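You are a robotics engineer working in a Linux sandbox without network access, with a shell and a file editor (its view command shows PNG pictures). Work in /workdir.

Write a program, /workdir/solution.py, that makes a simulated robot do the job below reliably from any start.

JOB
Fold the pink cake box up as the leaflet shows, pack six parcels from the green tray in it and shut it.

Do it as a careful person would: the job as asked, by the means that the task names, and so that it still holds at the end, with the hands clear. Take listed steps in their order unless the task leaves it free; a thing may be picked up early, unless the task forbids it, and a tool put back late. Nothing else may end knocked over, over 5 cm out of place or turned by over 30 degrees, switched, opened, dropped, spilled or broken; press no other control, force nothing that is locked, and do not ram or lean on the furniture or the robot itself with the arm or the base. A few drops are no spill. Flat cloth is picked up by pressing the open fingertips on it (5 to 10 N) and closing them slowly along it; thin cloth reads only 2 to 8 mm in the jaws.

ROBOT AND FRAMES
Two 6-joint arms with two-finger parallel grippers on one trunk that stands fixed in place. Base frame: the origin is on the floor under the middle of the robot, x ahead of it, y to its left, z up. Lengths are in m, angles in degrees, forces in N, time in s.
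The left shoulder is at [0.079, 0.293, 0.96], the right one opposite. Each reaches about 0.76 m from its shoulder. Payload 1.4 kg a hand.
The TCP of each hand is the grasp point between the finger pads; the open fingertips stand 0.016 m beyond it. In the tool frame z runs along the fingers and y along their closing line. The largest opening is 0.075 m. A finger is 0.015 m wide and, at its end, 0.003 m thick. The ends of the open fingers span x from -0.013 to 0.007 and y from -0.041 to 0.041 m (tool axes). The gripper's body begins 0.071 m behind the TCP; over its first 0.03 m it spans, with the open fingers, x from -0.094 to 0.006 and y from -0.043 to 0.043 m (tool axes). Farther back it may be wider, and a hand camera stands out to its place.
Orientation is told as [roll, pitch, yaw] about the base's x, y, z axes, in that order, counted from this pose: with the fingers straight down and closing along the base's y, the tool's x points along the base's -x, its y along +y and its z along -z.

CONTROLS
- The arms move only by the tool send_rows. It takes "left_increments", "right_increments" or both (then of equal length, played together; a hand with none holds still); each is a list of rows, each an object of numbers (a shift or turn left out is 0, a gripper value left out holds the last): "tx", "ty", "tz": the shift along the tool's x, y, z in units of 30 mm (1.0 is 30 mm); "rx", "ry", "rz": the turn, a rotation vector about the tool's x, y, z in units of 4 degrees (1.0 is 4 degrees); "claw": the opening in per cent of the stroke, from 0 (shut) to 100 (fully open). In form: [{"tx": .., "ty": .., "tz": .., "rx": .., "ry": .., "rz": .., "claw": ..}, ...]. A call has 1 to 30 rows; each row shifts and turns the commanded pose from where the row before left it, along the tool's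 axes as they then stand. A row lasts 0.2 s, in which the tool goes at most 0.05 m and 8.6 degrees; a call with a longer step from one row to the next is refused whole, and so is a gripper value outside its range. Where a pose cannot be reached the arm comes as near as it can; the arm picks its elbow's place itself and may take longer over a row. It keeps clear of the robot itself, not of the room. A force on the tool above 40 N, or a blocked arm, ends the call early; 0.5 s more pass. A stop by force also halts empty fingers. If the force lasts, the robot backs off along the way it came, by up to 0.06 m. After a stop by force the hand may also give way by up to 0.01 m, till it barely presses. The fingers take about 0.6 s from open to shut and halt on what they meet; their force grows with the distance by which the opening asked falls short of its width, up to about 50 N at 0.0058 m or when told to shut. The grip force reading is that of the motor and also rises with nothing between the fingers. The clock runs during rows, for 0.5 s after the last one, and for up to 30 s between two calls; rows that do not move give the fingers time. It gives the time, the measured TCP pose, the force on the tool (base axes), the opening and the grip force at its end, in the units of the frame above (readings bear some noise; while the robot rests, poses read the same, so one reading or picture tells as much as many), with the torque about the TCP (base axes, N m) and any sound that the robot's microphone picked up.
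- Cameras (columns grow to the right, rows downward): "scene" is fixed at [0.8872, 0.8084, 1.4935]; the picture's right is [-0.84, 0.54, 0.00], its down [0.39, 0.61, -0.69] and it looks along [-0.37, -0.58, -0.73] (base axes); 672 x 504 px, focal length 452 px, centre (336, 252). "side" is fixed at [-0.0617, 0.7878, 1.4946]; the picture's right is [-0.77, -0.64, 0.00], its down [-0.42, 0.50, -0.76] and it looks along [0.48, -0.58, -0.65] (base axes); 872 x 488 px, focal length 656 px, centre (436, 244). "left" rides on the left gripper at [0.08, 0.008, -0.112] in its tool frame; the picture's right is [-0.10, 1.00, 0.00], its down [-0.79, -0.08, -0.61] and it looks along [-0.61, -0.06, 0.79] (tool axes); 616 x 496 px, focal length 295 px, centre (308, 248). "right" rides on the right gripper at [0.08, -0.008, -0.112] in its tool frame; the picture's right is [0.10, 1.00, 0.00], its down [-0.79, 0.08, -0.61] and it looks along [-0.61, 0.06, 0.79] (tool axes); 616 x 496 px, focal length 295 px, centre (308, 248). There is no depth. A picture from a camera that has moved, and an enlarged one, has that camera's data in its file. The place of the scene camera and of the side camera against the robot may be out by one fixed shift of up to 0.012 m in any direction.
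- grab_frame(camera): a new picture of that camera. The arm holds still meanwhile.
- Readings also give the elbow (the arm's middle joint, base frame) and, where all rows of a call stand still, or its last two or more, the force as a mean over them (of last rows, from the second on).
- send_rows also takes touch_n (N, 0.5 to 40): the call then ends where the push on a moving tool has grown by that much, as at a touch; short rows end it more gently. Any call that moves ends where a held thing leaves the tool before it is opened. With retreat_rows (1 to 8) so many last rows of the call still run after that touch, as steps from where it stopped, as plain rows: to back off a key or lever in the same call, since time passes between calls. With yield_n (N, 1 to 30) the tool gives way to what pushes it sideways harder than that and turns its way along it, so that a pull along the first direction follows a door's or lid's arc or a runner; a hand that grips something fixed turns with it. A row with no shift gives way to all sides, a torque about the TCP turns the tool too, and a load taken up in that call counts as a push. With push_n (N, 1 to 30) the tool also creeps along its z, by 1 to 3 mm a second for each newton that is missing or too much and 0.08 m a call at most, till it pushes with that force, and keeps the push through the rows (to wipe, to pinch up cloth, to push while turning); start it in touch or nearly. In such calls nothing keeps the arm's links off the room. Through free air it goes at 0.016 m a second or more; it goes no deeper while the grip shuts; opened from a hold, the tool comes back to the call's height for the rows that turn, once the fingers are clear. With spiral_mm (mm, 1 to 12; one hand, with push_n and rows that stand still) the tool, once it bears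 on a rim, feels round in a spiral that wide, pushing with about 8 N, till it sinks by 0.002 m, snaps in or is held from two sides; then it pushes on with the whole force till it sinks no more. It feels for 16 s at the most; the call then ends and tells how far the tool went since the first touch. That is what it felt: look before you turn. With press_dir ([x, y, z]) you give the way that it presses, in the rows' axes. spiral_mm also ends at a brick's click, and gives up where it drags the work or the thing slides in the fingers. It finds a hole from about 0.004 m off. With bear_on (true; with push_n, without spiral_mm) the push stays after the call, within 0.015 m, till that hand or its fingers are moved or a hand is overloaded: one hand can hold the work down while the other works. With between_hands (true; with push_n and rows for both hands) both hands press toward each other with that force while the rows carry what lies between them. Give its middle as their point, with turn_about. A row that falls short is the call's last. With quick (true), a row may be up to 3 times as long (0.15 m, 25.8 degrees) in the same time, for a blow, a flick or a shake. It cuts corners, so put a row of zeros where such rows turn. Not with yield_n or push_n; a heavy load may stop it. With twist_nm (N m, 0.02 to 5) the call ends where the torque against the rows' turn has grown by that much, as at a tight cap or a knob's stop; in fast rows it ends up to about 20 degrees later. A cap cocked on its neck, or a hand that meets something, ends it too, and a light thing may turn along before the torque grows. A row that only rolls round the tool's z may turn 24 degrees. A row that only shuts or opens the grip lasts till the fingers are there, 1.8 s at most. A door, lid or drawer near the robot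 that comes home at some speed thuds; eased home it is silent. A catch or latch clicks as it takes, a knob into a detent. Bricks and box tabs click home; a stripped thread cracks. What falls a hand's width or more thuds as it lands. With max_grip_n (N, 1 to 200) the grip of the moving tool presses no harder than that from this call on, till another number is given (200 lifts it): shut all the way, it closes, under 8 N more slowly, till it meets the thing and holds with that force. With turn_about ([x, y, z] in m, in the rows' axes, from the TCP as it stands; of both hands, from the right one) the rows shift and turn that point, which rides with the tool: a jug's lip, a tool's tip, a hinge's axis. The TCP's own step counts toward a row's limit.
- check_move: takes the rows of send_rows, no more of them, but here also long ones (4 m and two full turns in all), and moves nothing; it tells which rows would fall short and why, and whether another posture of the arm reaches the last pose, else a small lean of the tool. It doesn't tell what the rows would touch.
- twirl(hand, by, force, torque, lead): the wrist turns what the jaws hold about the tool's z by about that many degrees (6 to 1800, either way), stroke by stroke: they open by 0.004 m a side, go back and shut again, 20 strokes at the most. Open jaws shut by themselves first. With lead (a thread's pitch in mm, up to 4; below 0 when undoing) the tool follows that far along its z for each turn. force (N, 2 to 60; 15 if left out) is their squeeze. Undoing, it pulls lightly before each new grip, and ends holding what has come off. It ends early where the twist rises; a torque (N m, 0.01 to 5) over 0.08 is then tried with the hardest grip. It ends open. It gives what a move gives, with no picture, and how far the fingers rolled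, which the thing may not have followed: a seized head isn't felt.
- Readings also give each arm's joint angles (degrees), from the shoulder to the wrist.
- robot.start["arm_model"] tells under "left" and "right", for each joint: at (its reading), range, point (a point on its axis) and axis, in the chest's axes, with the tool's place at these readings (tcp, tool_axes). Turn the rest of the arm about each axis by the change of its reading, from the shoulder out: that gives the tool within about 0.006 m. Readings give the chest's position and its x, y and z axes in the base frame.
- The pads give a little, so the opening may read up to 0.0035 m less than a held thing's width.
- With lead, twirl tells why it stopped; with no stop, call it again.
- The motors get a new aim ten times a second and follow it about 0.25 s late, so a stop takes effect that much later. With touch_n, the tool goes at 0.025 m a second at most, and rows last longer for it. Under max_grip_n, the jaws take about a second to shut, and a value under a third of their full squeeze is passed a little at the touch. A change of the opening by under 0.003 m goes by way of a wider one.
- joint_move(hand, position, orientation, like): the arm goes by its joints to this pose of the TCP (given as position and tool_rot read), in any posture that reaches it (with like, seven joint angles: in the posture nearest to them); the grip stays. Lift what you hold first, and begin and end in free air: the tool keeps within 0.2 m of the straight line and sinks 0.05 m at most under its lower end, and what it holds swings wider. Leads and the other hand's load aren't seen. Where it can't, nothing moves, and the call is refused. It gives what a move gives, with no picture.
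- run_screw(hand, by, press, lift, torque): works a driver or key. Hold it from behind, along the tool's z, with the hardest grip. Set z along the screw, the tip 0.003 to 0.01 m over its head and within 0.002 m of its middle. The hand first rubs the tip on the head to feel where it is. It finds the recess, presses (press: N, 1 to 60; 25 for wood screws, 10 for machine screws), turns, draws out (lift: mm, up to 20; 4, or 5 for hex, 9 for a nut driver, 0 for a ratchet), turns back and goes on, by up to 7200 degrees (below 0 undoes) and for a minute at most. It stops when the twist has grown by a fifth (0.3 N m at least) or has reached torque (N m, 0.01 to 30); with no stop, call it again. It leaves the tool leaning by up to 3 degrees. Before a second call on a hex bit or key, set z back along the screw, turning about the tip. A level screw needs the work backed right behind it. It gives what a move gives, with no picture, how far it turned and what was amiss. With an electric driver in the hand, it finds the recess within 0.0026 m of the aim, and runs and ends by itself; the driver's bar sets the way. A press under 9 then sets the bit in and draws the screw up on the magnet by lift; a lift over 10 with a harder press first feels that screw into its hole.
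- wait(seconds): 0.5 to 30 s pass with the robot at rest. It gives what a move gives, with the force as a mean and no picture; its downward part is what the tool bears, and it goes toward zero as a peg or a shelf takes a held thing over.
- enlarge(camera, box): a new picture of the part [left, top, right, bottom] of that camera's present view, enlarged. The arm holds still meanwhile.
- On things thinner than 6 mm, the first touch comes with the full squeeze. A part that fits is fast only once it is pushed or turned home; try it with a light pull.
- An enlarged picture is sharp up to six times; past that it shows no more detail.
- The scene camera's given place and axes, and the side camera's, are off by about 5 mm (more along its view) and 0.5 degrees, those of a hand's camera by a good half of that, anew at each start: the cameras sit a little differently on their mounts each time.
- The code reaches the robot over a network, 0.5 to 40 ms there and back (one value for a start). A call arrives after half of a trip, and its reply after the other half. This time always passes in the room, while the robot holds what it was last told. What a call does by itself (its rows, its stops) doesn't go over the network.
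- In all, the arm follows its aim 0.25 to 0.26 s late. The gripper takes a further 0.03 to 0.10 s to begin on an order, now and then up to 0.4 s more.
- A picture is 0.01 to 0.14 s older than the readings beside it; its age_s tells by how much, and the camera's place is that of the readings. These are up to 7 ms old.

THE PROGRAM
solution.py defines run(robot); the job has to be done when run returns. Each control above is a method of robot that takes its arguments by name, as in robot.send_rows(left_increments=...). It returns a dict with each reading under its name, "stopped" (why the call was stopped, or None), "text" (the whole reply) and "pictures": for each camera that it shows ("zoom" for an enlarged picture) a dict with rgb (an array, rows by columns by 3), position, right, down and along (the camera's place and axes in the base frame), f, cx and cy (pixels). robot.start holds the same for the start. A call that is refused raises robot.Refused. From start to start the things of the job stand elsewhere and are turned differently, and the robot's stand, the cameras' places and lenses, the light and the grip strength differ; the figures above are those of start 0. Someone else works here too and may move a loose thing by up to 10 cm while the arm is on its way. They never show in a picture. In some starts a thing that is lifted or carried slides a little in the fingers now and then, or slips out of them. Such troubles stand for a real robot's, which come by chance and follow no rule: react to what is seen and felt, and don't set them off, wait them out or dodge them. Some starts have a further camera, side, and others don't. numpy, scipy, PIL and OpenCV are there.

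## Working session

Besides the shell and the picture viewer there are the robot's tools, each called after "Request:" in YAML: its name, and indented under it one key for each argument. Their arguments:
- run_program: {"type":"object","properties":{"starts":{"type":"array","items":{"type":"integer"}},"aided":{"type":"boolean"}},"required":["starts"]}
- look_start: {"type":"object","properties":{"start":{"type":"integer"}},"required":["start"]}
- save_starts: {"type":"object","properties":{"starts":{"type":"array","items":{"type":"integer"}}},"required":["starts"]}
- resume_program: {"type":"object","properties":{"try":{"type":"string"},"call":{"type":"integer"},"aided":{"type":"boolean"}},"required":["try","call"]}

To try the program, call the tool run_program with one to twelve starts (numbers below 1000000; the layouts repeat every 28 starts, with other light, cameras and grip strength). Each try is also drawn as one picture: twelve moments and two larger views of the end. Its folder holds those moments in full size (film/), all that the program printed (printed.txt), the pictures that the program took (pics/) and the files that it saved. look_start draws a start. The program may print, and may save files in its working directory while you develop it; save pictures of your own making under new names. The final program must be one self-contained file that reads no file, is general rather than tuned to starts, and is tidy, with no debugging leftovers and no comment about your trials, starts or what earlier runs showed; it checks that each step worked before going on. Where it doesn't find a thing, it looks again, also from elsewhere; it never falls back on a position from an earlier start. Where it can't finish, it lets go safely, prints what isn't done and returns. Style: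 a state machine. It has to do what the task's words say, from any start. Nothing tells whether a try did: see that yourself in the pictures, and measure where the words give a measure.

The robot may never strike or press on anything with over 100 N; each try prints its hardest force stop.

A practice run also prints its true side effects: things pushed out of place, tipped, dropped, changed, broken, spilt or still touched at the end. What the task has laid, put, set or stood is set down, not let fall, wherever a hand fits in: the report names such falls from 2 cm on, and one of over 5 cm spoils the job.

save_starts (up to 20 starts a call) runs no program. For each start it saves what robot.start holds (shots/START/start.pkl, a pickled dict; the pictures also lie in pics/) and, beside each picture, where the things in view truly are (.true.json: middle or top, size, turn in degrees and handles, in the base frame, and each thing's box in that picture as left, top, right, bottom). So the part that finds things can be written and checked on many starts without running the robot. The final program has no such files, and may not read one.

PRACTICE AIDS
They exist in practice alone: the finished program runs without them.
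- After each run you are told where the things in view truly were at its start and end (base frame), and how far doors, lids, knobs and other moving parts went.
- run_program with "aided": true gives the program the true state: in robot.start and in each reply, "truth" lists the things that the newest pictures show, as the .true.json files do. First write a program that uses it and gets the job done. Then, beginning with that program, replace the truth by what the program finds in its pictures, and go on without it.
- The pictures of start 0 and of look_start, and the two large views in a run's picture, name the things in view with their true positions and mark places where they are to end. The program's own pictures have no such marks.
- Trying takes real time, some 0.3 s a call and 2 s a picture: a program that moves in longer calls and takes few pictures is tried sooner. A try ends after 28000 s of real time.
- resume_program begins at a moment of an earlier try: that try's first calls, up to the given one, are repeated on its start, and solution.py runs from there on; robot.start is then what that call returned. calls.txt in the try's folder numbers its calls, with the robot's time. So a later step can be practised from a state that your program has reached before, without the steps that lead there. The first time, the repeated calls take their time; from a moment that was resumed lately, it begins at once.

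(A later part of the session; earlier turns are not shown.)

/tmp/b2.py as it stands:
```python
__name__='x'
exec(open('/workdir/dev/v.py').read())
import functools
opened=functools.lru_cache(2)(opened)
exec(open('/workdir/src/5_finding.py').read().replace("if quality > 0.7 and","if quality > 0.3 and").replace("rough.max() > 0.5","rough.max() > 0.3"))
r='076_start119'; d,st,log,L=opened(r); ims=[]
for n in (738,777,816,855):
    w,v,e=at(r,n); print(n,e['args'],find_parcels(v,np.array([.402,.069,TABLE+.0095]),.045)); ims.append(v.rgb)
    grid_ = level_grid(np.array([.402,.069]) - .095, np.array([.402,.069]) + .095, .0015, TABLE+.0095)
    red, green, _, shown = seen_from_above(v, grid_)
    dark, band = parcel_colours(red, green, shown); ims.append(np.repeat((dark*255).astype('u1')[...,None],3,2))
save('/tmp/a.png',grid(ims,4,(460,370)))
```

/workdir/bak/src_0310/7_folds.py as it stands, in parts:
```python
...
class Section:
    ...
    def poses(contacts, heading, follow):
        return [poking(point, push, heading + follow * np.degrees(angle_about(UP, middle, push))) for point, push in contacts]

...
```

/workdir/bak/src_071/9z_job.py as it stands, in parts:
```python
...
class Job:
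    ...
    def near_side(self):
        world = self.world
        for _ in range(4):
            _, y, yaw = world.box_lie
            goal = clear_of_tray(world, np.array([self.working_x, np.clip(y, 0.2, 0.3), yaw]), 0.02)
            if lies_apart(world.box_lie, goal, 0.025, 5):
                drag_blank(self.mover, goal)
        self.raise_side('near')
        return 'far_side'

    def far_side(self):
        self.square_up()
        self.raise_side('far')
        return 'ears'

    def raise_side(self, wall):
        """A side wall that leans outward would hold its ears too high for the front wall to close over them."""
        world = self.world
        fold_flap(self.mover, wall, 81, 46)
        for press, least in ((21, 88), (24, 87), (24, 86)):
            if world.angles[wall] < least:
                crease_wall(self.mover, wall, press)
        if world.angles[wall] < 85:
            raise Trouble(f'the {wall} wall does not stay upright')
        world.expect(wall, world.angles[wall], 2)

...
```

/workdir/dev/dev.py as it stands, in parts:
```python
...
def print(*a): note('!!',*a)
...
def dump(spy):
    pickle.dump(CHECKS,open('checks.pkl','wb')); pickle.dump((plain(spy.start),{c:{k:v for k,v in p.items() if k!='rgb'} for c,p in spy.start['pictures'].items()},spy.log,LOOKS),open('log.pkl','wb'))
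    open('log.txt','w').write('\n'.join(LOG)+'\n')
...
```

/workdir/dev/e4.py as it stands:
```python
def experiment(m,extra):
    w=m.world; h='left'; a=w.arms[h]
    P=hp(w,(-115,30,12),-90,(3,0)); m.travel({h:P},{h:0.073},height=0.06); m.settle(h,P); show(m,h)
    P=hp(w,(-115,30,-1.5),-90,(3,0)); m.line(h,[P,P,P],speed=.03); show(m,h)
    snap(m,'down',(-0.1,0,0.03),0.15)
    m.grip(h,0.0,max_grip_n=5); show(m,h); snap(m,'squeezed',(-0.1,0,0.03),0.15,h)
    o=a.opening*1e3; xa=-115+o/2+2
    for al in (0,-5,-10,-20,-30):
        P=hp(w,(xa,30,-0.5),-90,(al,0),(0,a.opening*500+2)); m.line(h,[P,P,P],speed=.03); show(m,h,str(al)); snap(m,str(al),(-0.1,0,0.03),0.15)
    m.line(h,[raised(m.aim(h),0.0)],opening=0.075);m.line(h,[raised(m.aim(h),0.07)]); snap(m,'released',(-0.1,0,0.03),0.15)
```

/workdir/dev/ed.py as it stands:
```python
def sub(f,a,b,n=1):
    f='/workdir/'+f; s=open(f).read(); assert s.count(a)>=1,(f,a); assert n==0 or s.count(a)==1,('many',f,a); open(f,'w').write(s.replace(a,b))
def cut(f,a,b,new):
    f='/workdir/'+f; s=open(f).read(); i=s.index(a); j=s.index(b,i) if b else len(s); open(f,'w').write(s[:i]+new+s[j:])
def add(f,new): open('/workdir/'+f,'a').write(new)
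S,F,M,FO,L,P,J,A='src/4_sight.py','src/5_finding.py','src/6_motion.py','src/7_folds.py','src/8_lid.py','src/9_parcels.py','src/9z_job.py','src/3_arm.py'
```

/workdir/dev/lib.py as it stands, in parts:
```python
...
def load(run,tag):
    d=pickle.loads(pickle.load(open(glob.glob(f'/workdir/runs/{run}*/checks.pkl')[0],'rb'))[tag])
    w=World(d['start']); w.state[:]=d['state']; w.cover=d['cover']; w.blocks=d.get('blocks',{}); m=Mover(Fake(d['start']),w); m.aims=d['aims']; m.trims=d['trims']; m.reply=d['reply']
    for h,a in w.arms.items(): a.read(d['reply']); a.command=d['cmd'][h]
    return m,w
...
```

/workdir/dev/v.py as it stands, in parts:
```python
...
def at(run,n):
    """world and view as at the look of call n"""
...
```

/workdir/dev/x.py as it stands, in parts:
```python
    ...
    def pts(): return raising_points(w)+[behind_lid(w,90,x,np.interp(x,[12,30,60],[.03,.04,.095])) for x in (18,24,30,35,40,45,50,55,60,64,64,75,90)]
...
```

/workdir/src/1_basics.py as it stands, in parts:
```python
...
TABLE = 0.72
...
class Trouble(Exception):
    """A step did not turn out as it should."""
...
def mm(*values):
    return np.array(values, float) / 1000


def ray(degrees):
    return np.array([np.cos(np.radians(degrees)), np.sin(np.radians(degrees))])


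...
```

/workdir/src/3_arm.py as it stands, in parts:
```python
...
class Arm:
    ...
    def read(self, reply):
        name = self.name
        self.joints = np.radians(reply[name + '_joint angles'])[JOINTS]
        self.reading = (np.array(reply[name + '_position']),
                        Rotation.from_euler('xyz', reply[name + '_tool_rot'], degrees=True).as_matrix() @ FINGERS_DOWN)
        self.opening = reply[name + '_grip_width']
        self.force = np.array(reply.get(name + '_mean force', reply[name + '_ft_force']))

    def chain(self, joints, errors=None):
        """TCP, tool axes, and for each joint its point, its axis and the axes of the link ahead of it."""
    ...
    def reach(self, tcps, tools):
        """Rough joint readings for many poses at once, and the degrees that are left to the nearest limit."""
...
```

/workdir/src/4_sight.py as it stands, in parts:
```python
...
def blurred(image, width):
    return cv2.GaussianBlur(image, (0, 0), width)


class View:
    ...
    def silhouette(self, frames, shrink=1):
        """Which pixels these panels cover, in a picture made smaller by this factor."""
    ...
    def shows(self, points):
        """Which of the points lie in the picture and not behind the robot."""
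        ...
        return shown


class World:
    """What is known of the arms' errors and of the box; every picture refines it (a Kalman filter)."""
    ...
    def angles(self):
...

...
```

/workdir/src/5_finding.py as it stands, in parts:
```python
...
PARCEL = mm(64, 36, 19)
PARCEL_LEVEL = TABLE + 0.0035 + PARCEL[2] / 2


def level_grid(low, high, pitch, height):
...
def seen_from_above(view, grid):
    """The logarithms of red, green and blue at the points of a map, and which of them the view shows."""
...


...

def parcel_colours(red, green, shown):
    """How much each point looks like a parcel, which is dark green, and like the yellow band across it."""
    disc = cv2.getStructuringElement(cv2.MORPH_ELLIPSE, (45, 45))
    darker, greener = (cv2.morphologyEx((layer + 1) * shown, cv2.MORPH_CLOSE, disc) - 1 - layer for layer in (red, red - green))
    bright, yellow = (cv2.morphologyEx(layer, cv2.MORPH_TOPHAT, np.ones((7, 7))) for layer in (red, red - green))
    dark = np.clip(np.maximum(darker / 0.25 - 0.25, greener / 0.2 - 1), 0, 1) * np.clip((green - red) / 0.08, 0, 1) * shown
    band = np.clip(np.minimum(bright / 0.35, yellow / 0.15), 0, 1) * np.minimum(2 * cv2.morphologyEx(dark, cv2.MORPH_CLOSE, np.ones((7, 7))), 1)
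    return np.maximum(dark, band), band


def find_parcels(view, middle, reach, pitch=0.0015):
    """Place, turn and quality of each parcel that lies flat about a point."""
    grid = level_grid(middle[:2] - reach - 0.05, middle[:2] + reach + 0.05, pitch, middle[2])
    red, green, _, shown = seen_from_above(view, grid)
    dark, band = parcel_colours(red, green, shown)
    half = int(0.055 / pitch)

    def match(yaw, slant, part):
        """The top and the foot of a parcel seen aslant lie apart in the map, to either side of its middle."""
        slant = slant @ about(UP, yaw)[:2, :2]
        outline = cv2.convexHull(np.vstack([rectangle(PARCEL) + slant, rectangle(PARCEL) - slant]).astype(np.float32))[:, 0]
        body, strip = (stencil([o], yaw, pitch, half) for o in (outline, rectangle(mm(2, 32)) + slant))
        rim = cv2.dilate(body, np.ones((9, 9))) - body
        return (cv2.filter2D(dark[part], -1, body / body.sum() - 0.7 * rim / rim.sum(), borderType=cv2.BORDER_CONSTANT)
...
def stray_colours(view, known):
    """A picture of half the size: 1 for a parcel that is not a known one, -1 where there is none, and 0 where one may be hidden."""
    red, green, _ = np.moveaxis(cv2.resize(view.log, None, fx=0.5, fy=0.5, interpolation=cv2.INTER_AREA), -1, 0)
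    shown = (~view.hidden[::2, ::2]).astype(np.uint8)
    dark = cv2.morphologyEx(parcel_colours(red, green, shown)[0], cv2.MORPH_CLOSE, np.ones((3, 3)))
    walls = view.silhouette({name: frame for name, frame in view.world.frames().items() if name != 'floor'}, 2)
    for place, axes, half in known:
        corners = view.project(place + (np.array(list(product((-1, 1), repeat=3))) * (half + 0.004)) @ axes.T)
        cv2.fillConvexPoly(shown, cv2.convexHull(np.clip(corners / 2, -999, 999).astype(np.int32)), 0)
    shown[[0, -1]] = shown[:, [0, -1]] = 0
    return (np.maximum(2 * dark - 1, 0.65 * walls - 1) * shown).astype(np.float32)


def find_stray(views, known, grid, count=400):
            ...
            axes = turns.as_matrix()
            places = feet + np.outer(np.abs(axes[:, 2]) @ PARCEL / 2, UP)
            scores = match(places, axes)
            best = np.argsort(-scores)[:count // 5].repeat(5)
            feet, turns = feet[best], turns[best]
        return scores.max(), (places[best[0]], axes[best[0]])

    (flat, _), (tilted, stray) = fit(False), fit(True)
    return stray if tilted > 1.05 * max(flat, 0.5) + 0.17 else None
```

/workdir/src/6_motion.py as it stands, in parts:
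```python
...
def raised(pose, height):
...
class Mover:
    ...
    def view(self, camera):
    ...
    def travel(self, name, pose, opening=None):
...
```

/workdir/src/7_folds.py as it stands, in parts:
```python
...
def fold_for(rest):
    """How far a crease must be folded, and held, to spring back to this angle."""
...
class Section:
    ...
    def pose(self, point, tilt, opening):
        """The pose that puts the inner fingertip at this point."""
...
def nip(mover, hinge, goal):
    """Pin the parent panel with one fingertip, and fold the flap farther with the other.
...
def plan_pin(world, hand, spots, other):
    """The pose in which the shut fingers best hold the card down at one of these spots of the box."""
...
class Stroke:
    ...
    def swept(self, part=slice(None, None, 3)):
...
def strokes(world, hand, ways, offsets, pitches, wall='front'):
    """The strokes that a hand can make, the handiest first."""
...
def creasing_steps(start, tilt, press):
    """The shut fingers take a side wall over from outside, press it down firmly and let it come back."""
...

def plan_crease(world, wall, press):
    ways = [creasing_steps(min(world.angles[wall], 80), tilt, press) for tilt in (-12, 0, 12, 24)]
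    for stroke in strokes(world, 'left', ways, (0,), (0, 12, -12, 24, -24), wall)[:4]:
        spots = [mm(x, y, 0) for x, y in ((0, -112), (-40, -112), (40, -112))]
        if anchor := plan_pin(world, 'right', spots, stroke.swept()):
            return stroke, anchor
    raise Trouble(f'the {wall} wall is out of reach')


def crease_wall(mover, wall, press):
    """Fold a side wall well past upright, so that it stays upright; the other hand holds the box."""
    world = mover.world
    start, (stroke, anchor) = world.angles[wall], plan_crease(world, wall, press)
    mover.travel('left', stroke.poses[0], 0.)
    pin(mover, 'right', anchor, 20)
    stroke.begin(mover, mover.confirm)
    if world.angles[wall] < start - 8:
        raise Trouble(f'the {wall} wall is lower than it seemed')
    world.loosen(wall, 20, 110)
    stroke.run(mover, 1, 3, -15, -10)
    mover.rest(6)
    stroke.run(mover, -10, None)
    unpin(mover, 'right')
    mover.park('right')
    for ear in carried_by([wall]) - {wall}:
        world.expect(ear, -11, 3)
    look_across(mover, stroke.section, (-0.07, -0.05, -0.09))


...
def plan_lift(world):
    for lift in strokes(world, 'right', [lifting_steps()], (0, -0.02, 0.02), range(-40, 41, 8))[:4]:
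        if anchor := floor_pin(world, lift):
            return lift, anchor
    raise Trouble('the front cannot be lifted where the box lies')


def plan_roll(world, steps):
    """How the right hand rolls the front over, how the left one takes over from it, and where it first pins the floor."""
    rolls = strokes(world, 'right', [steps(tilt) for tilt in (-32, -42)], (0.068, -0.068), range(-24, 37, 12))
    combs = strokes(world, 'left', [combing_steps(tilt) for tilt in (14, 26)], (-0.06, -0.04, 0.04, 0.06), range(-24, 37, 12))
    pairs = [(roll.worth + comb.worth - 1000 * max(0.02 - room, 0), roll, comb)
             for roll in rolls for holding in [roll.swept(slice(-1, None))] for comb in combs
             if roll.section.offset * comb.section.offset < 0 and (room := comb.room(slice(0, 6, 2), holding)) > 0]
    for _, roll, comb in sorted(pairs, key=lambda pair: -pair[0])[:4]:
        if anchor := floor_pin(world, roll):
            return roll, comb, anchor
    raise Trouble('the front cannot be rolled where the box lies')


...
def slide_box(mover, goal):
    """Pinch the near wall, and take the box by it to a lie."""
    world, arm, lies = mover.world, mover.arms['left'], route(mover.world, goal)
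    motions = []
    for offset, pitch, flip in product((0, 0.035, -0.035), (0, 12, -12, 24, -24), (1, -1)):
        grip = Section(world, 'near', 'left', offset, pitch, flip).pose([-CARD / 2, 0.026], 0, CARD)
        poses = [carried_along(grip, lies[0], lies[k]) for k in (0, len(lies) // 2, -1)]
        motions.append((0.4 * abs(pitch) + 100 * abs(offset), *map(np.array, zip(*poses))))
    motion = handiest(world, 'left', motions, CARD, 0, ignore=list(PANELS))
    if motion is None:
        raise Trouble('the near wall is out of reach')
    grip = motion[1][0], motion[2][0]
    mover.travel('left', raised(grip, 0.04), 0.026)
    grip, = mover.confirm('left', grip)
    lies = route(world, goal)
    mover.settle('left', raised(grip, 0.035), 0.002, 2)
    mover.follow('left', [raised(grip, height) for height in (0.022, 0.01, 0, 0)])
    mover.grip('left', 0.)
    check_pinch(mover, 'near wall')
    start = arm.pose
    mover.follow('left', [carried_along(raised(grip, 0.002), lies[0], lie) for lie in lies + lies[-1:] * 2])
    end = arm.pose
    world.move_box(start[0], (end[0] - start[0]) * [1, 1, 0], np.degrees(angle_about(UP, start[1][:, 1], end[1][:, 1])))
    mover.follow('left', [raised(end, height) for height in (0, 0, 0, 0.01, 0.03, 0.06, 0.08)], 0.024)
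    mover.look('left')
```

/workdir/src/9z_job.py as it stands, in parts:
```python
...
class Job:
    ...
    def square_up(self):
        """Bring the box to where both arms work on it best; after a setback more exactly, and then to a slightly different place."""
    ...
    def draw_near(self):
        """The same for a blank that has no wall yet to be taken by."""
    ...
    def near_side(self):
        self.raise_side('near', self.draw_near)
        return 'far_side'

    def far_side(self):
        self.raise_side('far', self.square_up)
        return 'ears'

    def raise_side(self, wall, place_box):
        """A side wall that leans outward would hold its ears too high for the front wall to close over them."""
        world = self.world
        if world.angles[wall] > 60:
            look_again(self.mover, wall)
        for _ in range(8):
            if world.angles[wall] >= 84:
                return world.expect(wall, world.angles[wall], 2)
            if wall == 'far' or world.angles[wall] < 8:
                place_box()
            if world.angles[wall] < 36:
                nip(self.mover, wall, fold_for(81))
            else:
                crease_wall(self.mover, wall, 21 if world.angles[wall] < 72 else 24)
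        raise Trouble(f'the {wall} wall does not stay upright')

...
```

View /tmp/a.png

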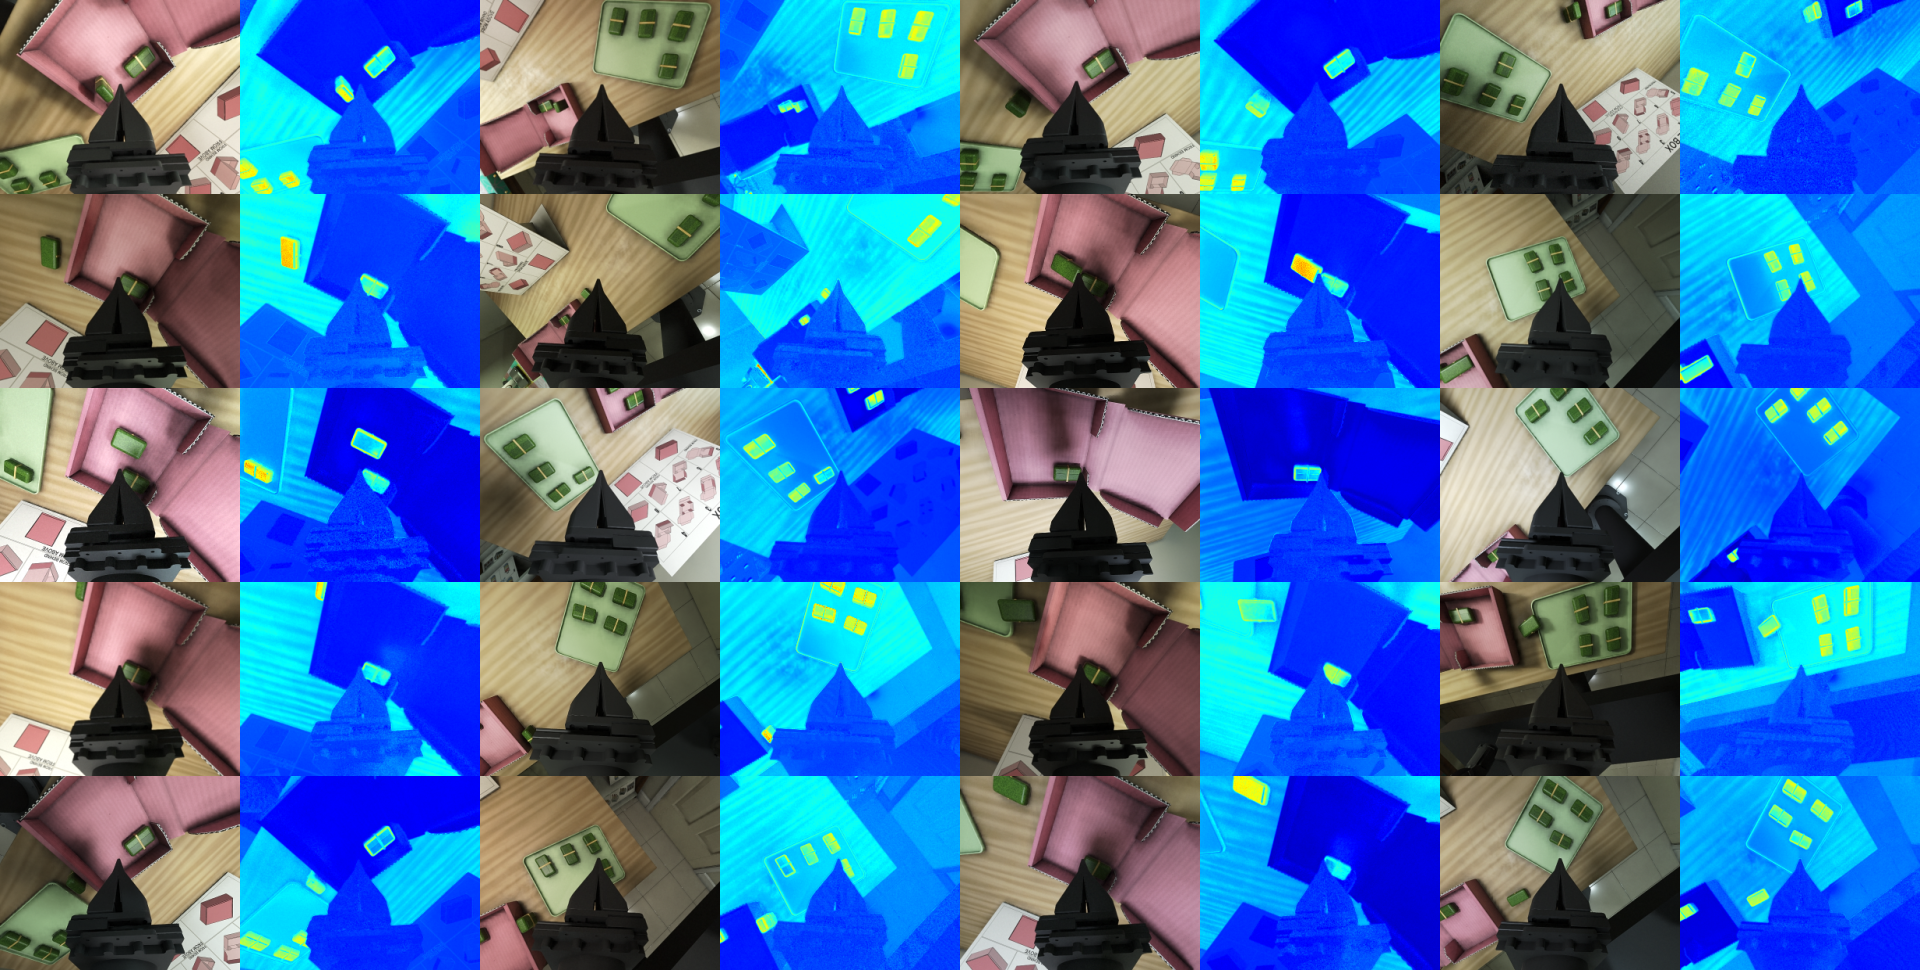

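```bash
cd /workdir && cat > /tmp/ed1.py <<'EOF'
exec(open('/workdir/dev/ed.py').read())
sub(F,'''def parcel_colours(red, green, shown):
    """How much each point looks like a parcel, which is dark green, and like the yellow band across it."""
    disc = cv2.getStructuringElement(cv2.MORPH_ELLIPSE, (45, 45))
    darker, greener = (cv2.morphologyEx((layer + 1) * shown, cv2.MORPH_CLOSE, disc) - 1 - layer for layer in (red, red - green))
''','''def without_glare(colours):
    """Fill the holes that are smaller than a parcel."""
    _, labels, sizes, _ = cv2.connectedComponentsWithStats((colours < 0.7).astype(np.uint8), connectivity=4)
    return np.where((labels > 0) & (sizes[labels, cv2.CC_STAT_AREA] < 750), 1, colours).astype(np.float32)


def parcel_colours(red, green, shown):
    """How much each point looks like a parcel, which is dark green, and like the yellow band across it."""
    darker, greener = (cv2.morphologyEx((layer + 1) * shown, cv2.MORPH_CLOSE, DISC) - 1 - layer for layer in (red, red - green))
''')
sub(F,'''PARCEL_LEVEL = TABLE + 0.0035 + PARCEL[2] / 2
''','''PARCEL_LEVEL = TABLE + 0.0035 + PARCEL[2] / 2
DISC = cv2.getStructuringElement(cv2.MORPH_ELLIPSE, (45, 45))
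''')
sub(F,'''    red, green, _ = np.moveaxis(cv2.resize(view.log, None, fx=0.5, fy=0.5, interpolation=cv2.INTER_AREA), -1, 0)
    shown = (~view.hidden[::2, ::2]).astype(np.uint8)
    dark = cv2.morphologyEx(parcel_colours(red, green, shown)[0], cv2.MORPH_CLOSE, np.ones((3, 3)))
    walls = view.silhouette({name: frame for name, frame in view.world.frames().items() if name != 'floor'}, 2)
''','''    red, green, blue = np.moveaxis(cv2.resize(view.log, None, fx=0.5, fy=0.5, interpolation=cv2.INTER_AREA), -1, 0)
    shown, frames = (~view.hidden[::2, ::2]).astype(np.uint8), view.world.frames()
    walls = view.silhouette({name: frame for name, frame in frames.items() if name != 'floor'}, 2)
    inside = cv2.erode(view.silhouette(frames, 2), np.ones((7, 7)))
    vivid = np.clip(cv2.morphologyEx(blurred(green - blue, 0.7), cv2.MORPH_TOPHAT, DISC) / 0.14 - 0.5 - 0.5 * inside, 0, 1)
    dark = without_glare(vivid * np.maximum(parcel_colours(red, green, shown)[0], inside))
''')
EOF
python3 /tmp/ed1.py; timeout 300 python3 /tmp/b1.py 076_start112 635 | tail -4; cp /tmp/b.png /tmp/b112.png; timeout 300 python3 /tmp/b1.py 076_start119 706 | tail -3;  python3 -c "
import cv2,numpy as np
cv2.imwrite('/tmp/b.png',np.vstack([cv2.imread('/tmp/b112.png'),cv2.imread('/tmp/b.png')]))"
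```

```text
a parcel does not lie flat
(array([0.42, 0.17, 0.75]), array([[ 0.09,  0.99, -0.12],
       [-0.  , -0.12, -0.99],
       [-1.  ,  0.09, -0.01]]), (np.float64(-0.08487301646289241), np.float64(1.6848308285430478)))
(array([0.4 , 0.07, 0.74]), array([[-0.2 ,  0.97, -0.1 ],
       [-0.95, -0.17,  0.25],
       [ 0.23,  0.15,  0.96]]), (np.float64(4.503378680229499), np.float64(4.637236881207359)))
```

View /tmp/b.png

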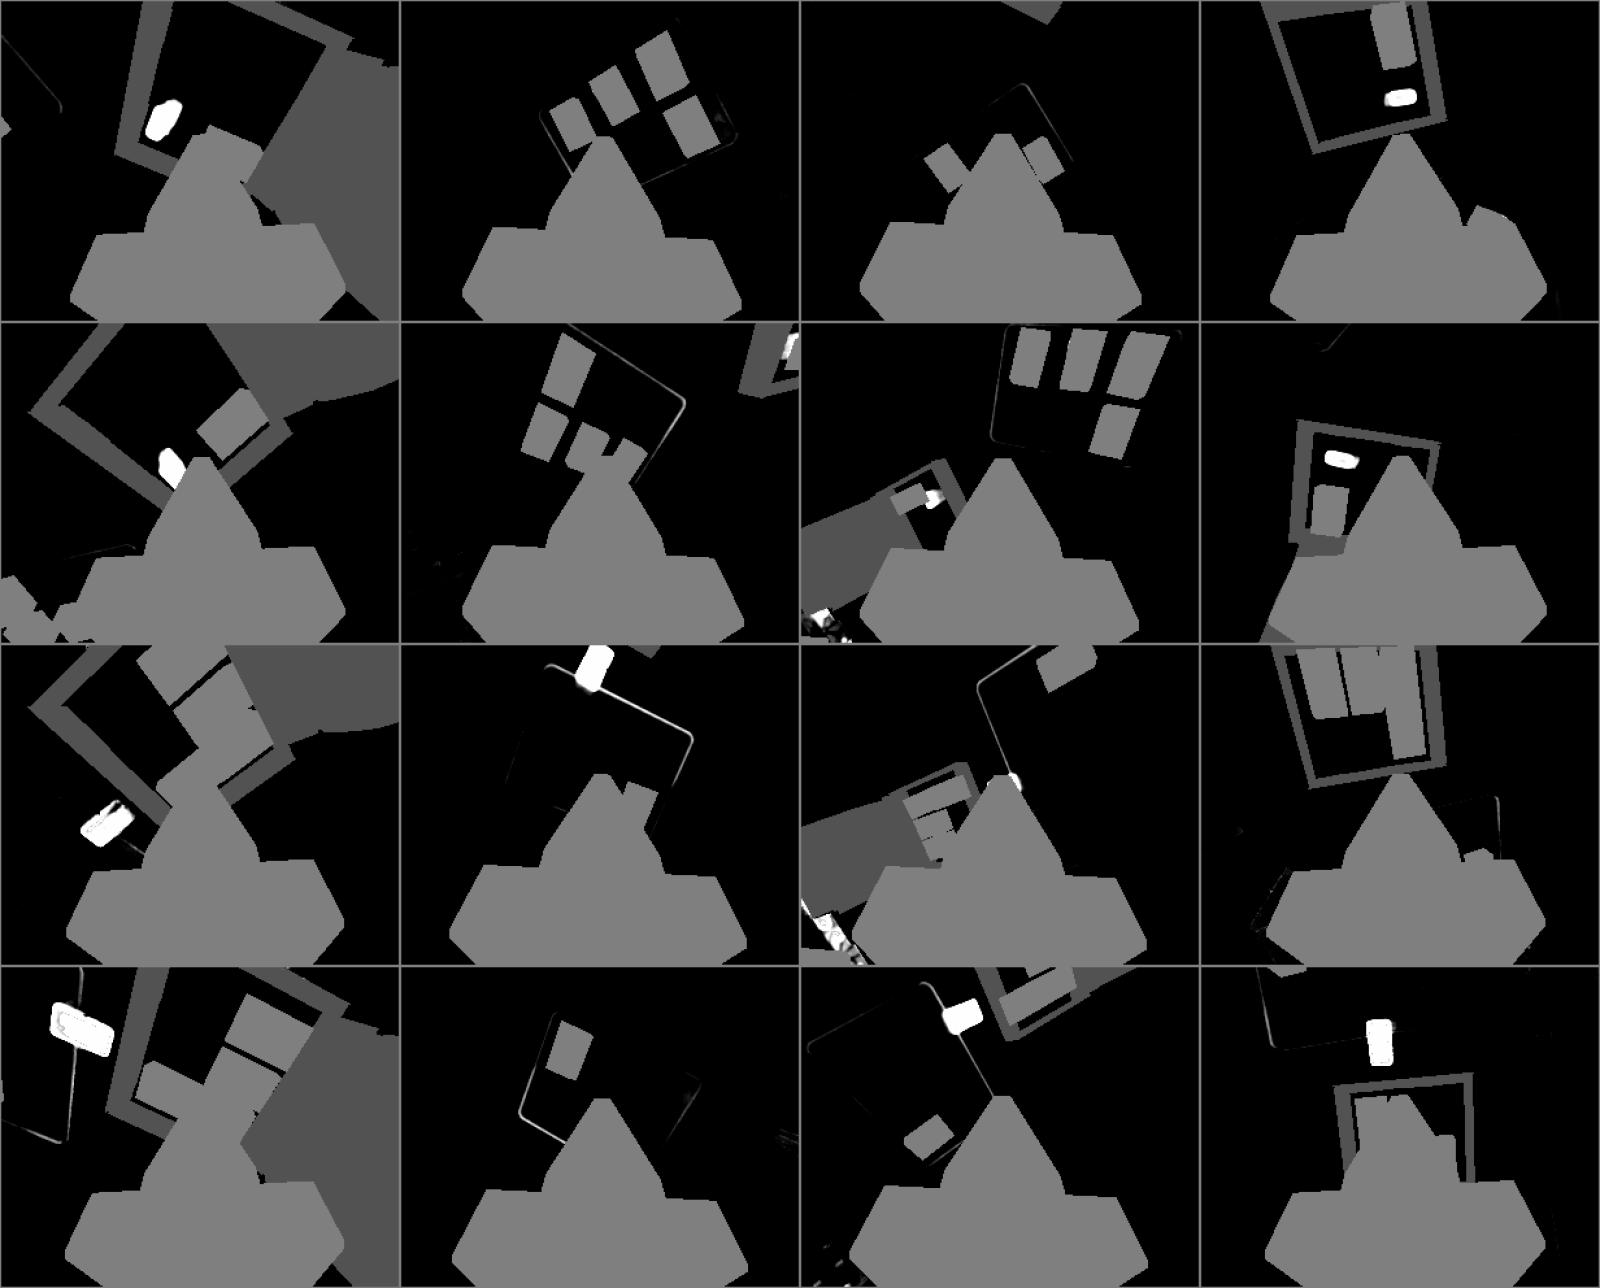

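```bash
cd /workdir && cat > /tmp/ed2.py <<'EOF'
exec(open('/workdir/dev/ed.py').read())
cut(F,'def parcel_colours','def find_parcels','''def parcel_colours(red, green, blue, shown, on_card=0):
    """How much each point looks like a parcel, and like the yellow band across it.

    A parcel is dark green, and more vivid than the shadows on the tray; where only pink card is about, vividness is enough.
    """
    darker, greener = (cv2.morphologyEx((layer + 1) * shown, cv2.MORPH_CLOSE, DISC) - 1 - layer for layer in (red, red - green))
    bright, yellow = (cv2.morphologyEx(layer, cv2.MORPH_TOPHAT, np.ones((7, 7))) for layer in (red, red - green))
    vivid = np.clip(cv2.morphologyEx(blurred(green - blue, 0.7), cv2.MORPH_TOPHAT, DISC) / 0.14 - 0.5 - 0.5 * on_card, 0, 1)
    dark = np.clip(np.maximum(darker / 0.25 - 0.25, greener / 0.2 - 1), 0, 1) * np.clip((green - red) / 0.08, 0, 1) * shown
    band = np.clip(np.minimum(bright / 0.35, yellow / 0.15), 0, 1) * np.minimum(2 * cv2.morphologyEx(dark, cv2.MORPH_CLOSE, np.ones((7, 7))), 1)
    dark = np.maximum(dark, band)
    return dark, without_glare(vivid * np.maximum(dark, on_card)), band


''')
sub(F,'''    red, green, _, shown = seen_from_above(view, grid)
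    dark, band = parcel_colours(red, green, shown)
''','''    dark, vivid, band = parcel_colours(*seen_from_above(view, grid))
    dark = MIX(dark, vivid)
''')
sub(F,'''    red, green, blue = np.moveaxis(cv2.resize(view.log, None, fx=0.5, fy=0.5, interpolation=cv2.INTER_AREA), -1, 0)
''','''    layers = np.moveaxis(cv2.resize(view.log, None, fx=0.5, fy=0.5, interpolation=cv2.INTER_AREA), -1, 0)
''')
cut(F,"    inside = cv2.erode(","    for place, axes, half in known","""    dark = parcel_colours(*layers, shown, cv2.erode(view.silhouette(frames, 2), np.ones((7, 7))))[1]
""")
EOF
python3 /tmp/ed2.py; cat > /tmp/b4.py <<'EOF'
import os; os.environ['OMP_NUM_THREADS']=os.environ['OPENBLAS_NUM_THREADS']='1'
__name__='x'
exec(open('/workdir/dev/v.py').read()); cv2.setNumThreads(1)
import functools
opened=functools.lru_cache(2)(opened)
MIXES={'old':lambda d,v:d,'max':np.maximum,'vivid':lambda d,v:v,'mix':lambda d,v:np.maximum(.6*d,v)}
out=[]
for k in sys.argv[2:]:
    r='076_start'+k; d,st,log,L=opened(r); C=pickle.load(open(d+'/checks.pkl','rb')); cs=[(n,pickle.loads(c)) for n,c in C.items()]; counts=0
    for (n0,c0),(n1,c1) in zip(cs,cs[1:]):
        s=c0['job']['state']; counts+=s=='count'
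        if s not in('take','count') or counts>3: continue
        for e in [e for e in log if n0<e['n']<=n1 and e['call']=='grab_frame'][:4]:
            w,v,_=at(r,e['n']); T=[t for t in e['reply'].get('truth',[]) if t['name']=='parcel']
            if not T: continue
            P=np.array([t['centre'] for t in T])
            if s=='take': a=w.arms[e['args']['camera']]; mid=P[np.linalg.norm(P-a.pose[0],axis=1).argmin()]; reach=.045
            else: mid=P.mean(0); reach=.17
            vis=[t for t in T if (np.abs(np.array(t['centre'])-mid)[:2]<reach).all() and v.shows(np.array([t['centre']]))[0] and not 20<t['tilt']<160]
            for name,MIX in MIXES.items():
                f=find_parcels(v,np.r_[mid[:2],PARCEL_LEVEL],reach)
                for t in vis:
                    b=min(f,key=lambda x:np.linalg.norm((x[0]-t['centre'])[:2]),default=None)
                    ok=b is not None and np.linalg.norm((b[0]-t['centre'])[:2])<.025
                    out.append((name,k,s,e['args']['camera'],e['n'],'hit' if ok else 'miss',*(((b[0]-t['centre'])[:2]*1e3).tolist()+[(b[1]-t['yaw']+90)%180-90,b[2]] if ok else [0,0,0,0])))
                for x in f:
                    if np.linalg.norm((P-x[0])[:,:2],axis=1).min()>.025 and (np.abs(x[0]-mid)[:2]<reach).all(): out.append((name,k,s,'',e['n'],'false',0,0,0,x[2]))
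pickle.dump(out,open(sys.argv[1],'wb'))
EOF
(timeout 500 python3 /tmp/b4.py /tmp/o1.pkl 112 115 116 117 119 & timeout 500 python3 /tmp/b4.py /tmp/o2.pkl 120 136 137 138 139; wait); cat > /tmp/b5.py <<'EOF'
import pickle,numpy as np
O=pickle.load(open('/tmp/o1.pkl','rb'))+pickle.load(open('/tmp/o2.pkl','rb'))
for s in('take','count'):
  for name in dict.fromkeys(o[0] for o in O):
    X=[o for o in O if o[0]==name and o[2]==s]; H=[o for o in X if o[5]=='hit']; res=[]
    for key in {(o[1],o[3]) for o in H}:
        a=np.array([o[6:9] for o in H if (o[1],o[3])==key]); res+=list(a-np.median(a,0))
    res=np.array(res); q=np.array([o[9] for o in H])
    print(s,name,'hit',len(H),'miss',sum(o[5]=='miss' for o in X),'false',[round(float(o[9]),2) for o in X if o[5]=='false'][:12],'rms',np.sqrt((res**2).mean(0)).round(1),'max',np.abs(res).max(0).round(),'q',np.percentile(q,[2,10,50]).round(2))
EOF
python3 /tmp/b5.py
```

```text
take old hit 98 miss 0 false [] rms [1.3 1.9 2.2] max [6. 8. 8.] q [0.87 0.94 1.18]
take max hit 98 miss 0 false [] rms [1.3 1.9 2.2] max [6. 8. 8.] q [0.87 0.94 1.18]
take vivid hit 98 miss 0 false [] rms [1.1 1.4 1.7] max [5. 5. 6.] q [0.9  1.   1.24]
take mix hit 98 miss 0 false [] rms [1.1 1.6 1.7] max [5. 6. 5.] q [0.86 0.97 1.19]
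count old hit 220 miss 7 false [0.89] rms [2.4 2.2 7.8] max [14. 21. 81.] q [0.78 0.91 1.11]
count max hit 220 miss 7 false [0.89] rms [2.4 2.2 7.8] max [14. 21. 81.] q [0.78 0.91 1.11]
count vivid hit 219 miss 8 false [0.77] rms [1.7 1.5 2.7] max [ 7.  6. 11.] q [0.79 0.88 1.26]
count mix hit 217 miss 10 false [0.83] rms [1.9 1.6 2.5] max [11.  6. 15.] q [0.81 0.91 1.14]
```

```bash
cd /workdir && cat > /tmp/ed3.py <<'EOF'
exec(open('/workdir/dev/ed.py').read())
sub(F,'''    dark = np.maximum(dark, band)
    return dark, without_glare(vivid * np.maximum(dark, on_card)), band
''','''    return without_glare(vivid * np.maximum(np.maximum(dark, band), on_card)), band
''')
sub(F,'''    dark, vivid, band = parcel_colours(*seen_from_above(view, grid))
    dark = MIX(dark, vivid)
''','''    dark, band = parcel_colours(*seen_from_above(view, grid))
''')
sub(F,"np.ones((7, 7))))[1]","np.ones((7, 7))))[0]")
# near wall
cut(FO,'def plan_crease','    mover.travel(\'left\', stroke.poses[0], 0.)','''def plan_crease(world, wall, press):
    """The left hand's stroke that creases a side wall and the right hand's pin, or None."""
    ways = [creasing_steps(min(world.angles[wall], 80), tilt, press) for tilt in (-12, 0, 12, 24)]
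    spots = [mm(x, -112, 0) for x in (0, -40, 40)]
    for stroke in strokes(world, 'left', ways, (0,), (0, 12, -12, 24, -24), wall):
        if anchor := plan_pin(world, 'right', spots, stroke.swept()):
            return stroke, anchor
    return None


def crease_wall(mover, wall, stroke, anchor):
    """Fold a side wall well past upright, so that it stays upright; the other hand holds the box."""
    world = mover.world
    start = world.angles[wall]
''')
sub(FO,"range(-40, 41, 8))[:4]:","range(-40, 41, 8))[:12]:")
sub(FO,"key=lambda pair: -pair[0])[:4]:","key=lambda pair: -pair[0])[:12]:")
sub(FO,"mover.travel('left', raised(grip, 0.04), 0.026)","mover.travel('left', raised(grip, 0.04), 0.026 + 0.1 * abs(ray(world.angles['near'])[0]))")
sub(J,"self.raise_side('near', self.draw_near)","self.raise_side('near')")
sub(J,"self.raise_side('far', self.square_up)","self.raise_side('far')")
sub(J,"def raise_side(self, wall, place_box):","def raise_side(self, wall):")
cut(J,"            if wall == 'far' or world.angles[wall] < 8:","        raise Trouble(f'the {wall} wall does not stay upright')","""            if world.angles['near'] < 8:
                self.draw_near()
            elif wall == 'far' or world.angles['near'] > 72 and self.setbacks[self.state]:
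                self.square_up()
            if world.angles[wall] >= 36 and (plan := plan_crease(world, wall, 21 if world.angles[wall] < 72 else 24)):
                crease_wall(self.mover, wall, *plan)
            else:
                nip(self.mover, wall, fold_for(81))
""")
EOF
python3 /tmp/ed3.py; timeout 100 python3 /tmp/b2.py 2>&1 | head -3; sed -i 's/ or done>1+3.*: continue/ or len(S)<8 or done>3: continue/' /tmp/e4.py; export OMP_NUM_THREADS=1 OPENBLAS_NUM_THREADS=1; (timeout 500 python3 /tmp/e4.py 076_start112 076_start115 076_start116 076_start117 076_start119 >/tmp/o1.txt & timeout 500 python3 /tmp/e4.py 076_start120 076_start136 076_start137 076_start138 076_start139 > /tmp/o2.txt; wait); cat /tmp/o1.txt /tmp/o2.txt | grep -v "^   left" | sed 's/076_start//'; grep -c "^   left" /tmp/o1.txt /tmp/o2.txt
```

```text
738 {'camera': 'left'} []
Traceback (most recent call last):
  File "/tmp/b2.py", line 11, in <module>
112 635 8 seen 1 others 4 [421. 170. 753.] tilt 90 q -0.08 1.68 [0.428, 0.168, 0.755] 90 STRAY
112 680 8 seen 1 others 4 [422. 169. 753.] tilt 90 q -0.05 1.70 [0.428, 0.168, 0.755] 90 STRAY
112 737 8 seen 2 others 3 [421. 170. 753.] tilt 89 q -0.11 1.59 [0.428, 0.168, 0.755] 90 STRAY
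112 881 8 seen 4 others 2 [444. 169. 756.] tilt 27 q 0.54 0.80 [0.451, 0.172, 0.756] 17 STRAY
115 535 8 seen 1 others 5 [394. 101. 761.] tilt 68 q -0.11 1.42 [0.406, 0.103, 0.752] 90 STRAY
115 581 8 seen 1 others 5 [366.  74. 729.] tilt 3 q 3.97 3.96 [0.379, 0.076, 0.729] 0 
115 738 8 seen 4 others 2 [364.  63. 728.] tilt 1 q 4.37 4.36 [0.378, 0.065, 0.729] 180 
116 578 8 seen 1 others 5 [451.  64. 731.] tilt 11 q 3.22 3.38 [0.448, 0.067, 0.729] 180 
116 678 8 seen 3 others 3 [359. 269. 764.] tilt 84 q 0.00 0.00 [0.357, 0.276, 0.732] 180 
116 783 8 seen 4 others 1 [358. 104. 759.] tilt 77 q -0.39 0.89 [0.355, 0.111, 0.752] 90 STRAY
116 827 8 seen 4 others 2 [387.  80. 728.] tilt 1 q 2.78 2.76 [0.384, 0.086, 0.729] 0 
117 697 8 seen 1 others 5 [439. 191. 744.] tilt 21 q 3.48 3.64 [0.444, 0.192, 0.742] 162 
117 743 8 seen 1 others 5 [377.  61. 731.] tilt 10 q 2.77 2.75 [0.384, 0.065, 0.729] 180 
117 901 8 seen 4 others 3 [358. 114. 752.] tilt 64 q 0.54 1.23 [0.363, 0.118, 0.753] 64 STRAY
117 944 8 seen 4 others 3 [381.  61. 735.] tilt 29 q 2.10 2.33 [0.388, 0.062, 0.729] 0 
119 522 8 seen 1 others 5 [393. 221. 733.] tilt 11 q 3.81 3.84 [0.39, 0.221, 0.732] 180 
119 618 8 seen 3 others 3 [368.  65. 744.] tilt 19 q 1.39 2.05 [0.367, 0.067, 0.74] 17 STRAY
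119 706 8 seen 4 others 2 [402.  73. 739.] tilt 16 q 4.50 4.64 [0.402, 0.075, 0.738] 165 
119 744 8 seen 4 others 2 [402.  72. 740.] tilt 21 q 4.61 4.72 [0.402, 0.075, 0.738] 165 
120 584 8 seen 1 others 5 [378.  76. 731.] tilt 6 q 2.90 2.92 [0.373, 0.075, 0.729] 180 
120 741 8 seen 4 others 2 [439. 215. 729.] tilt 2 q 2.89 2.87 [0.434, 0.217, 0.743] 160 
136 675 8 seen 1 others 5 [325. 129. 741.] tilt 73 q 0.43 0.77 [0.335, 0.133, 0.738] 90 STRAY
136 718 8 seen 1 others 5 [387.  78. 733.] tilt 15 q 2.18 2.69 [0.397, 0.081, 0.729] 0 STRAY
136 868 8 seen 4 others 2 [413. 118. 754.] tilt 67 q 1.26 2.30 [0.423, 0.122, 0.753] 65 STRAY
136 911 8 seen 4 others 2 [366. 105. 731.] tilt 13 q 2.13 2.25 [0.377, 0.109, 0.729] 0 
137 566 8 seen 1 others 5 [377.  78. 738.] tilt 20 q 2.68 3.12 [0.376, 0.073, 0.737] 167 STRAY
137 603 8 seen 1 others 5 [377.  78. 739.] tilt 20 q 3.49 3.79 [0.376, 0.073, 0.737] 167 
138 567 8 seen 1 others 5 [422. 101. 755.] tilt 64 q -0.06 0.84 [0.428, 0.108, 0.752] 90 STRAY
138 613 8 seen 1 others 5 [508. -82. 741.] tilt 15 q 2.53 2.94 [0.515, -0.089, 0.733] 0 STRAY
138 695 8 seen 2 others 4 [395.  79. 748.] tilt 71 q 0.08 1.62 [0.4, 0.075, 0.748] 98 STRAY
138 739 8 seen 2 others 4 [351.  45. 736.] tilt 14 q 2.75 2.95 [0.358, 0.042, 0.735] 159 
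139 576 8 seen 1 others 5 [371.  57. 732.] tilt 5 q 5.16 5.17 [0.367, 0.058, 0.729] 180 
139 729 8 seen 4 others 2 [424. 116. 768.] tilt 80 q 0.00 1.25 [0.421, 0.116, 0.752] 90 STRAY
139 774 8 seen 4 others 2 [384.  69. 732.] tilt 9 q 5.27 5.33 [0.381, 0.068, 0.729] 0 
/tmp/o1.txt:8
/tmp/o2.txt:8
```

```bash
cd /workdir && sed -i 's/    red, green, _, shown = seen_from_above(v, grid_)//; s/parcel_colours(red, green, shown)/parcel_colours(*seen_from_above(v, grid_))/' /tmp/b2.py && timeout 100 python3 /tmp/b2.py
```

```text
738 {'camera': 'left'} []
777 {'camera': 'left'} [(array([0.4 , 0.07, 0.73]), np.float64(78.0), np.float32(0.96917933))]
816 {'camera': 'left'} [(array([0.4 , 0.07, 0.73]), np.float64(78.0), np.float32(0.97773784))]
855 {'camera': 'left'} [(array([0.4 , 0.07, 0.73]), np.float64(78.0), np.float32(0.9647708))]
```

View /tmp/a.png

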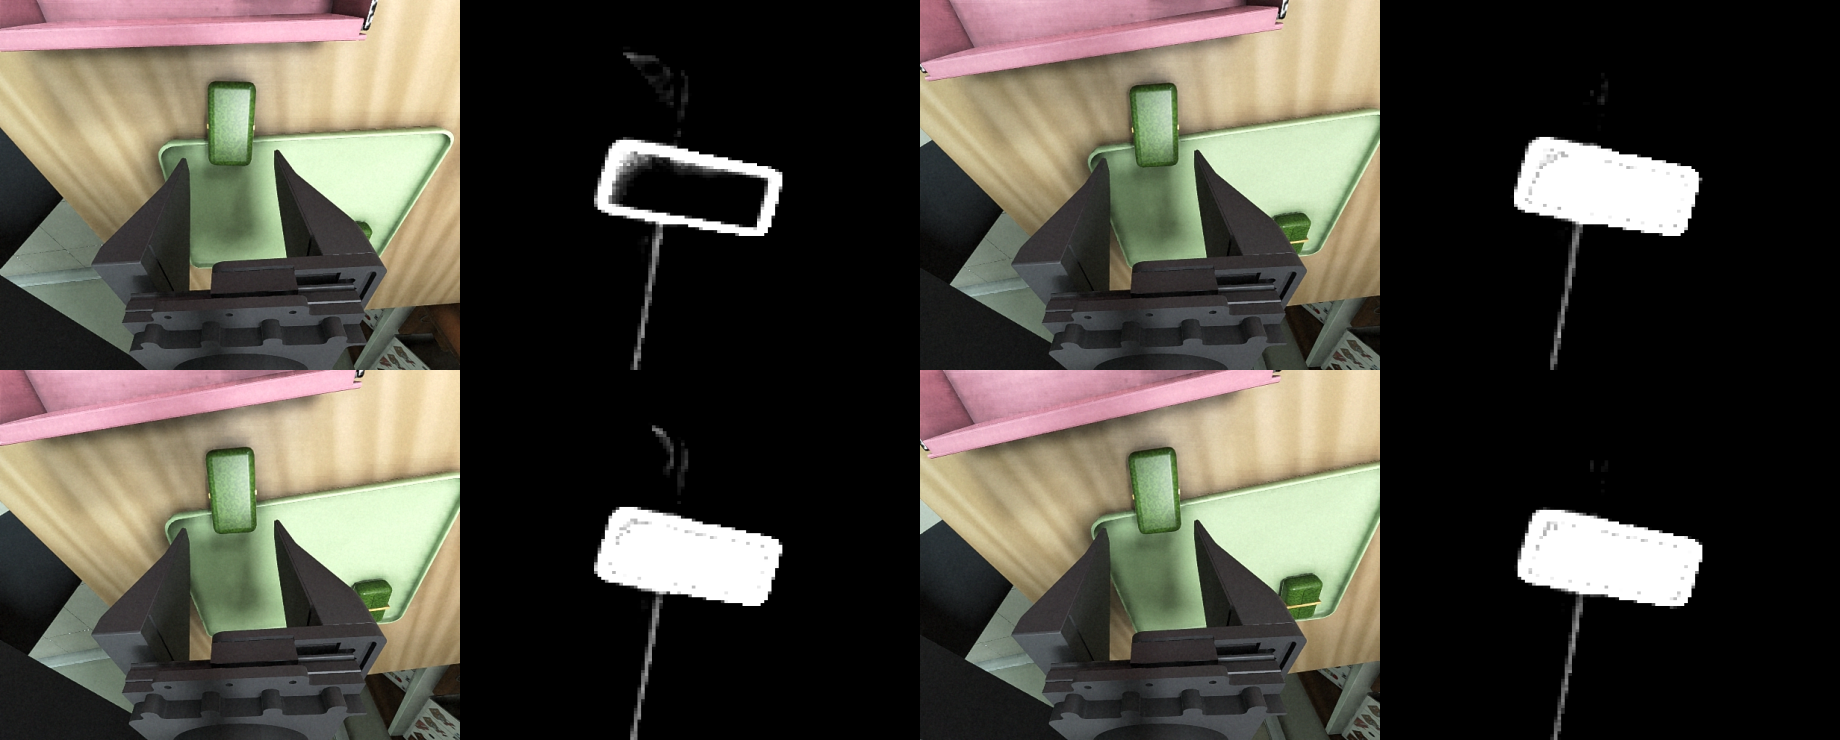

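```bash
cd /workdir && python3 - <<'EOF'
exec(open('/workdir/dev/ed.py').read())
sub(F,"(colours < 0.7)","(colours < 0.6)"); sub(F,"< 750)","< 1200)")
sub(F,"return stray if tilted > 1.05 * max(flat, 0.5) + 0.17 else None","return stray if tilted > 1.05 * max(flat, 0.5) + 0.17 and abs(stray[1][2, 2]) < 0.95 else None")
EOF
cat > /tmp/d1.py <<'EOF'
__name__='x'
exec(open('/workdir/dev/v.py').read())
import re
for r in sorted(glob.glob('/workdir/runs/07[456]_start*')):
    r=r.split('/')[-1]
    try: d,st,log,L=opened(r)
    except Exception as x: continue
    w=World(st); last=-99
    for e in log:
        t=e['reply'].get('text','')
        if 'out of reach' in t:
            if e['n']-last<25: last=e['n']; continue
            last=e['n']; w.state[:]=e['state']
            for h in w.arms:
                if h+'_increments' in e['args']:
                    a=w.arms[h]; a.read(e['reply']); p,R=a.reading; pts=a.chain(a.joints)[2]
                    print(r[:3],r[9:],e['n'],h[0],[x[0] for x in e['where']][2:5],'J',np.degrees(a.joints).round().astype(int),'tcp',(p*1e3).round().astype(int),'cam',((p+R@a.camera[0])*1e3).round().astype(int),'wr',(pts[3]*1e3).round().astype(int),'slack %.0f'%a.reach(*a.pose)[1])
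print(np.degrees(w.arms['right'].limits).round().tolist())
d,st,log,L=opened('076_start119'); print([e for e in log if e['n']==161][0]['reply']['text'][:700])
EOF
timeout 400 python3 /tmp/d1.py
```

```text
[[-148.0, 173.0], [-88.0, 118.0], [2.0, 175.0], [-88.0, 88.0], [2.0, 178.0], [-118.0, 118.0]]Traceback (most recent call last):
  File "/tmp/d1.py", line 19, in <module>
    d,st,log,L=opened('076_start119'); print([e for e in log if e['n']==161][0]['reply']['text'][:700])
                                             ~~~~~~~~~~~~~~~~~~~~~~~~~~~~~~~~~~~~~~~~~~~^^^^^^^^
KeyError: 'text'
```

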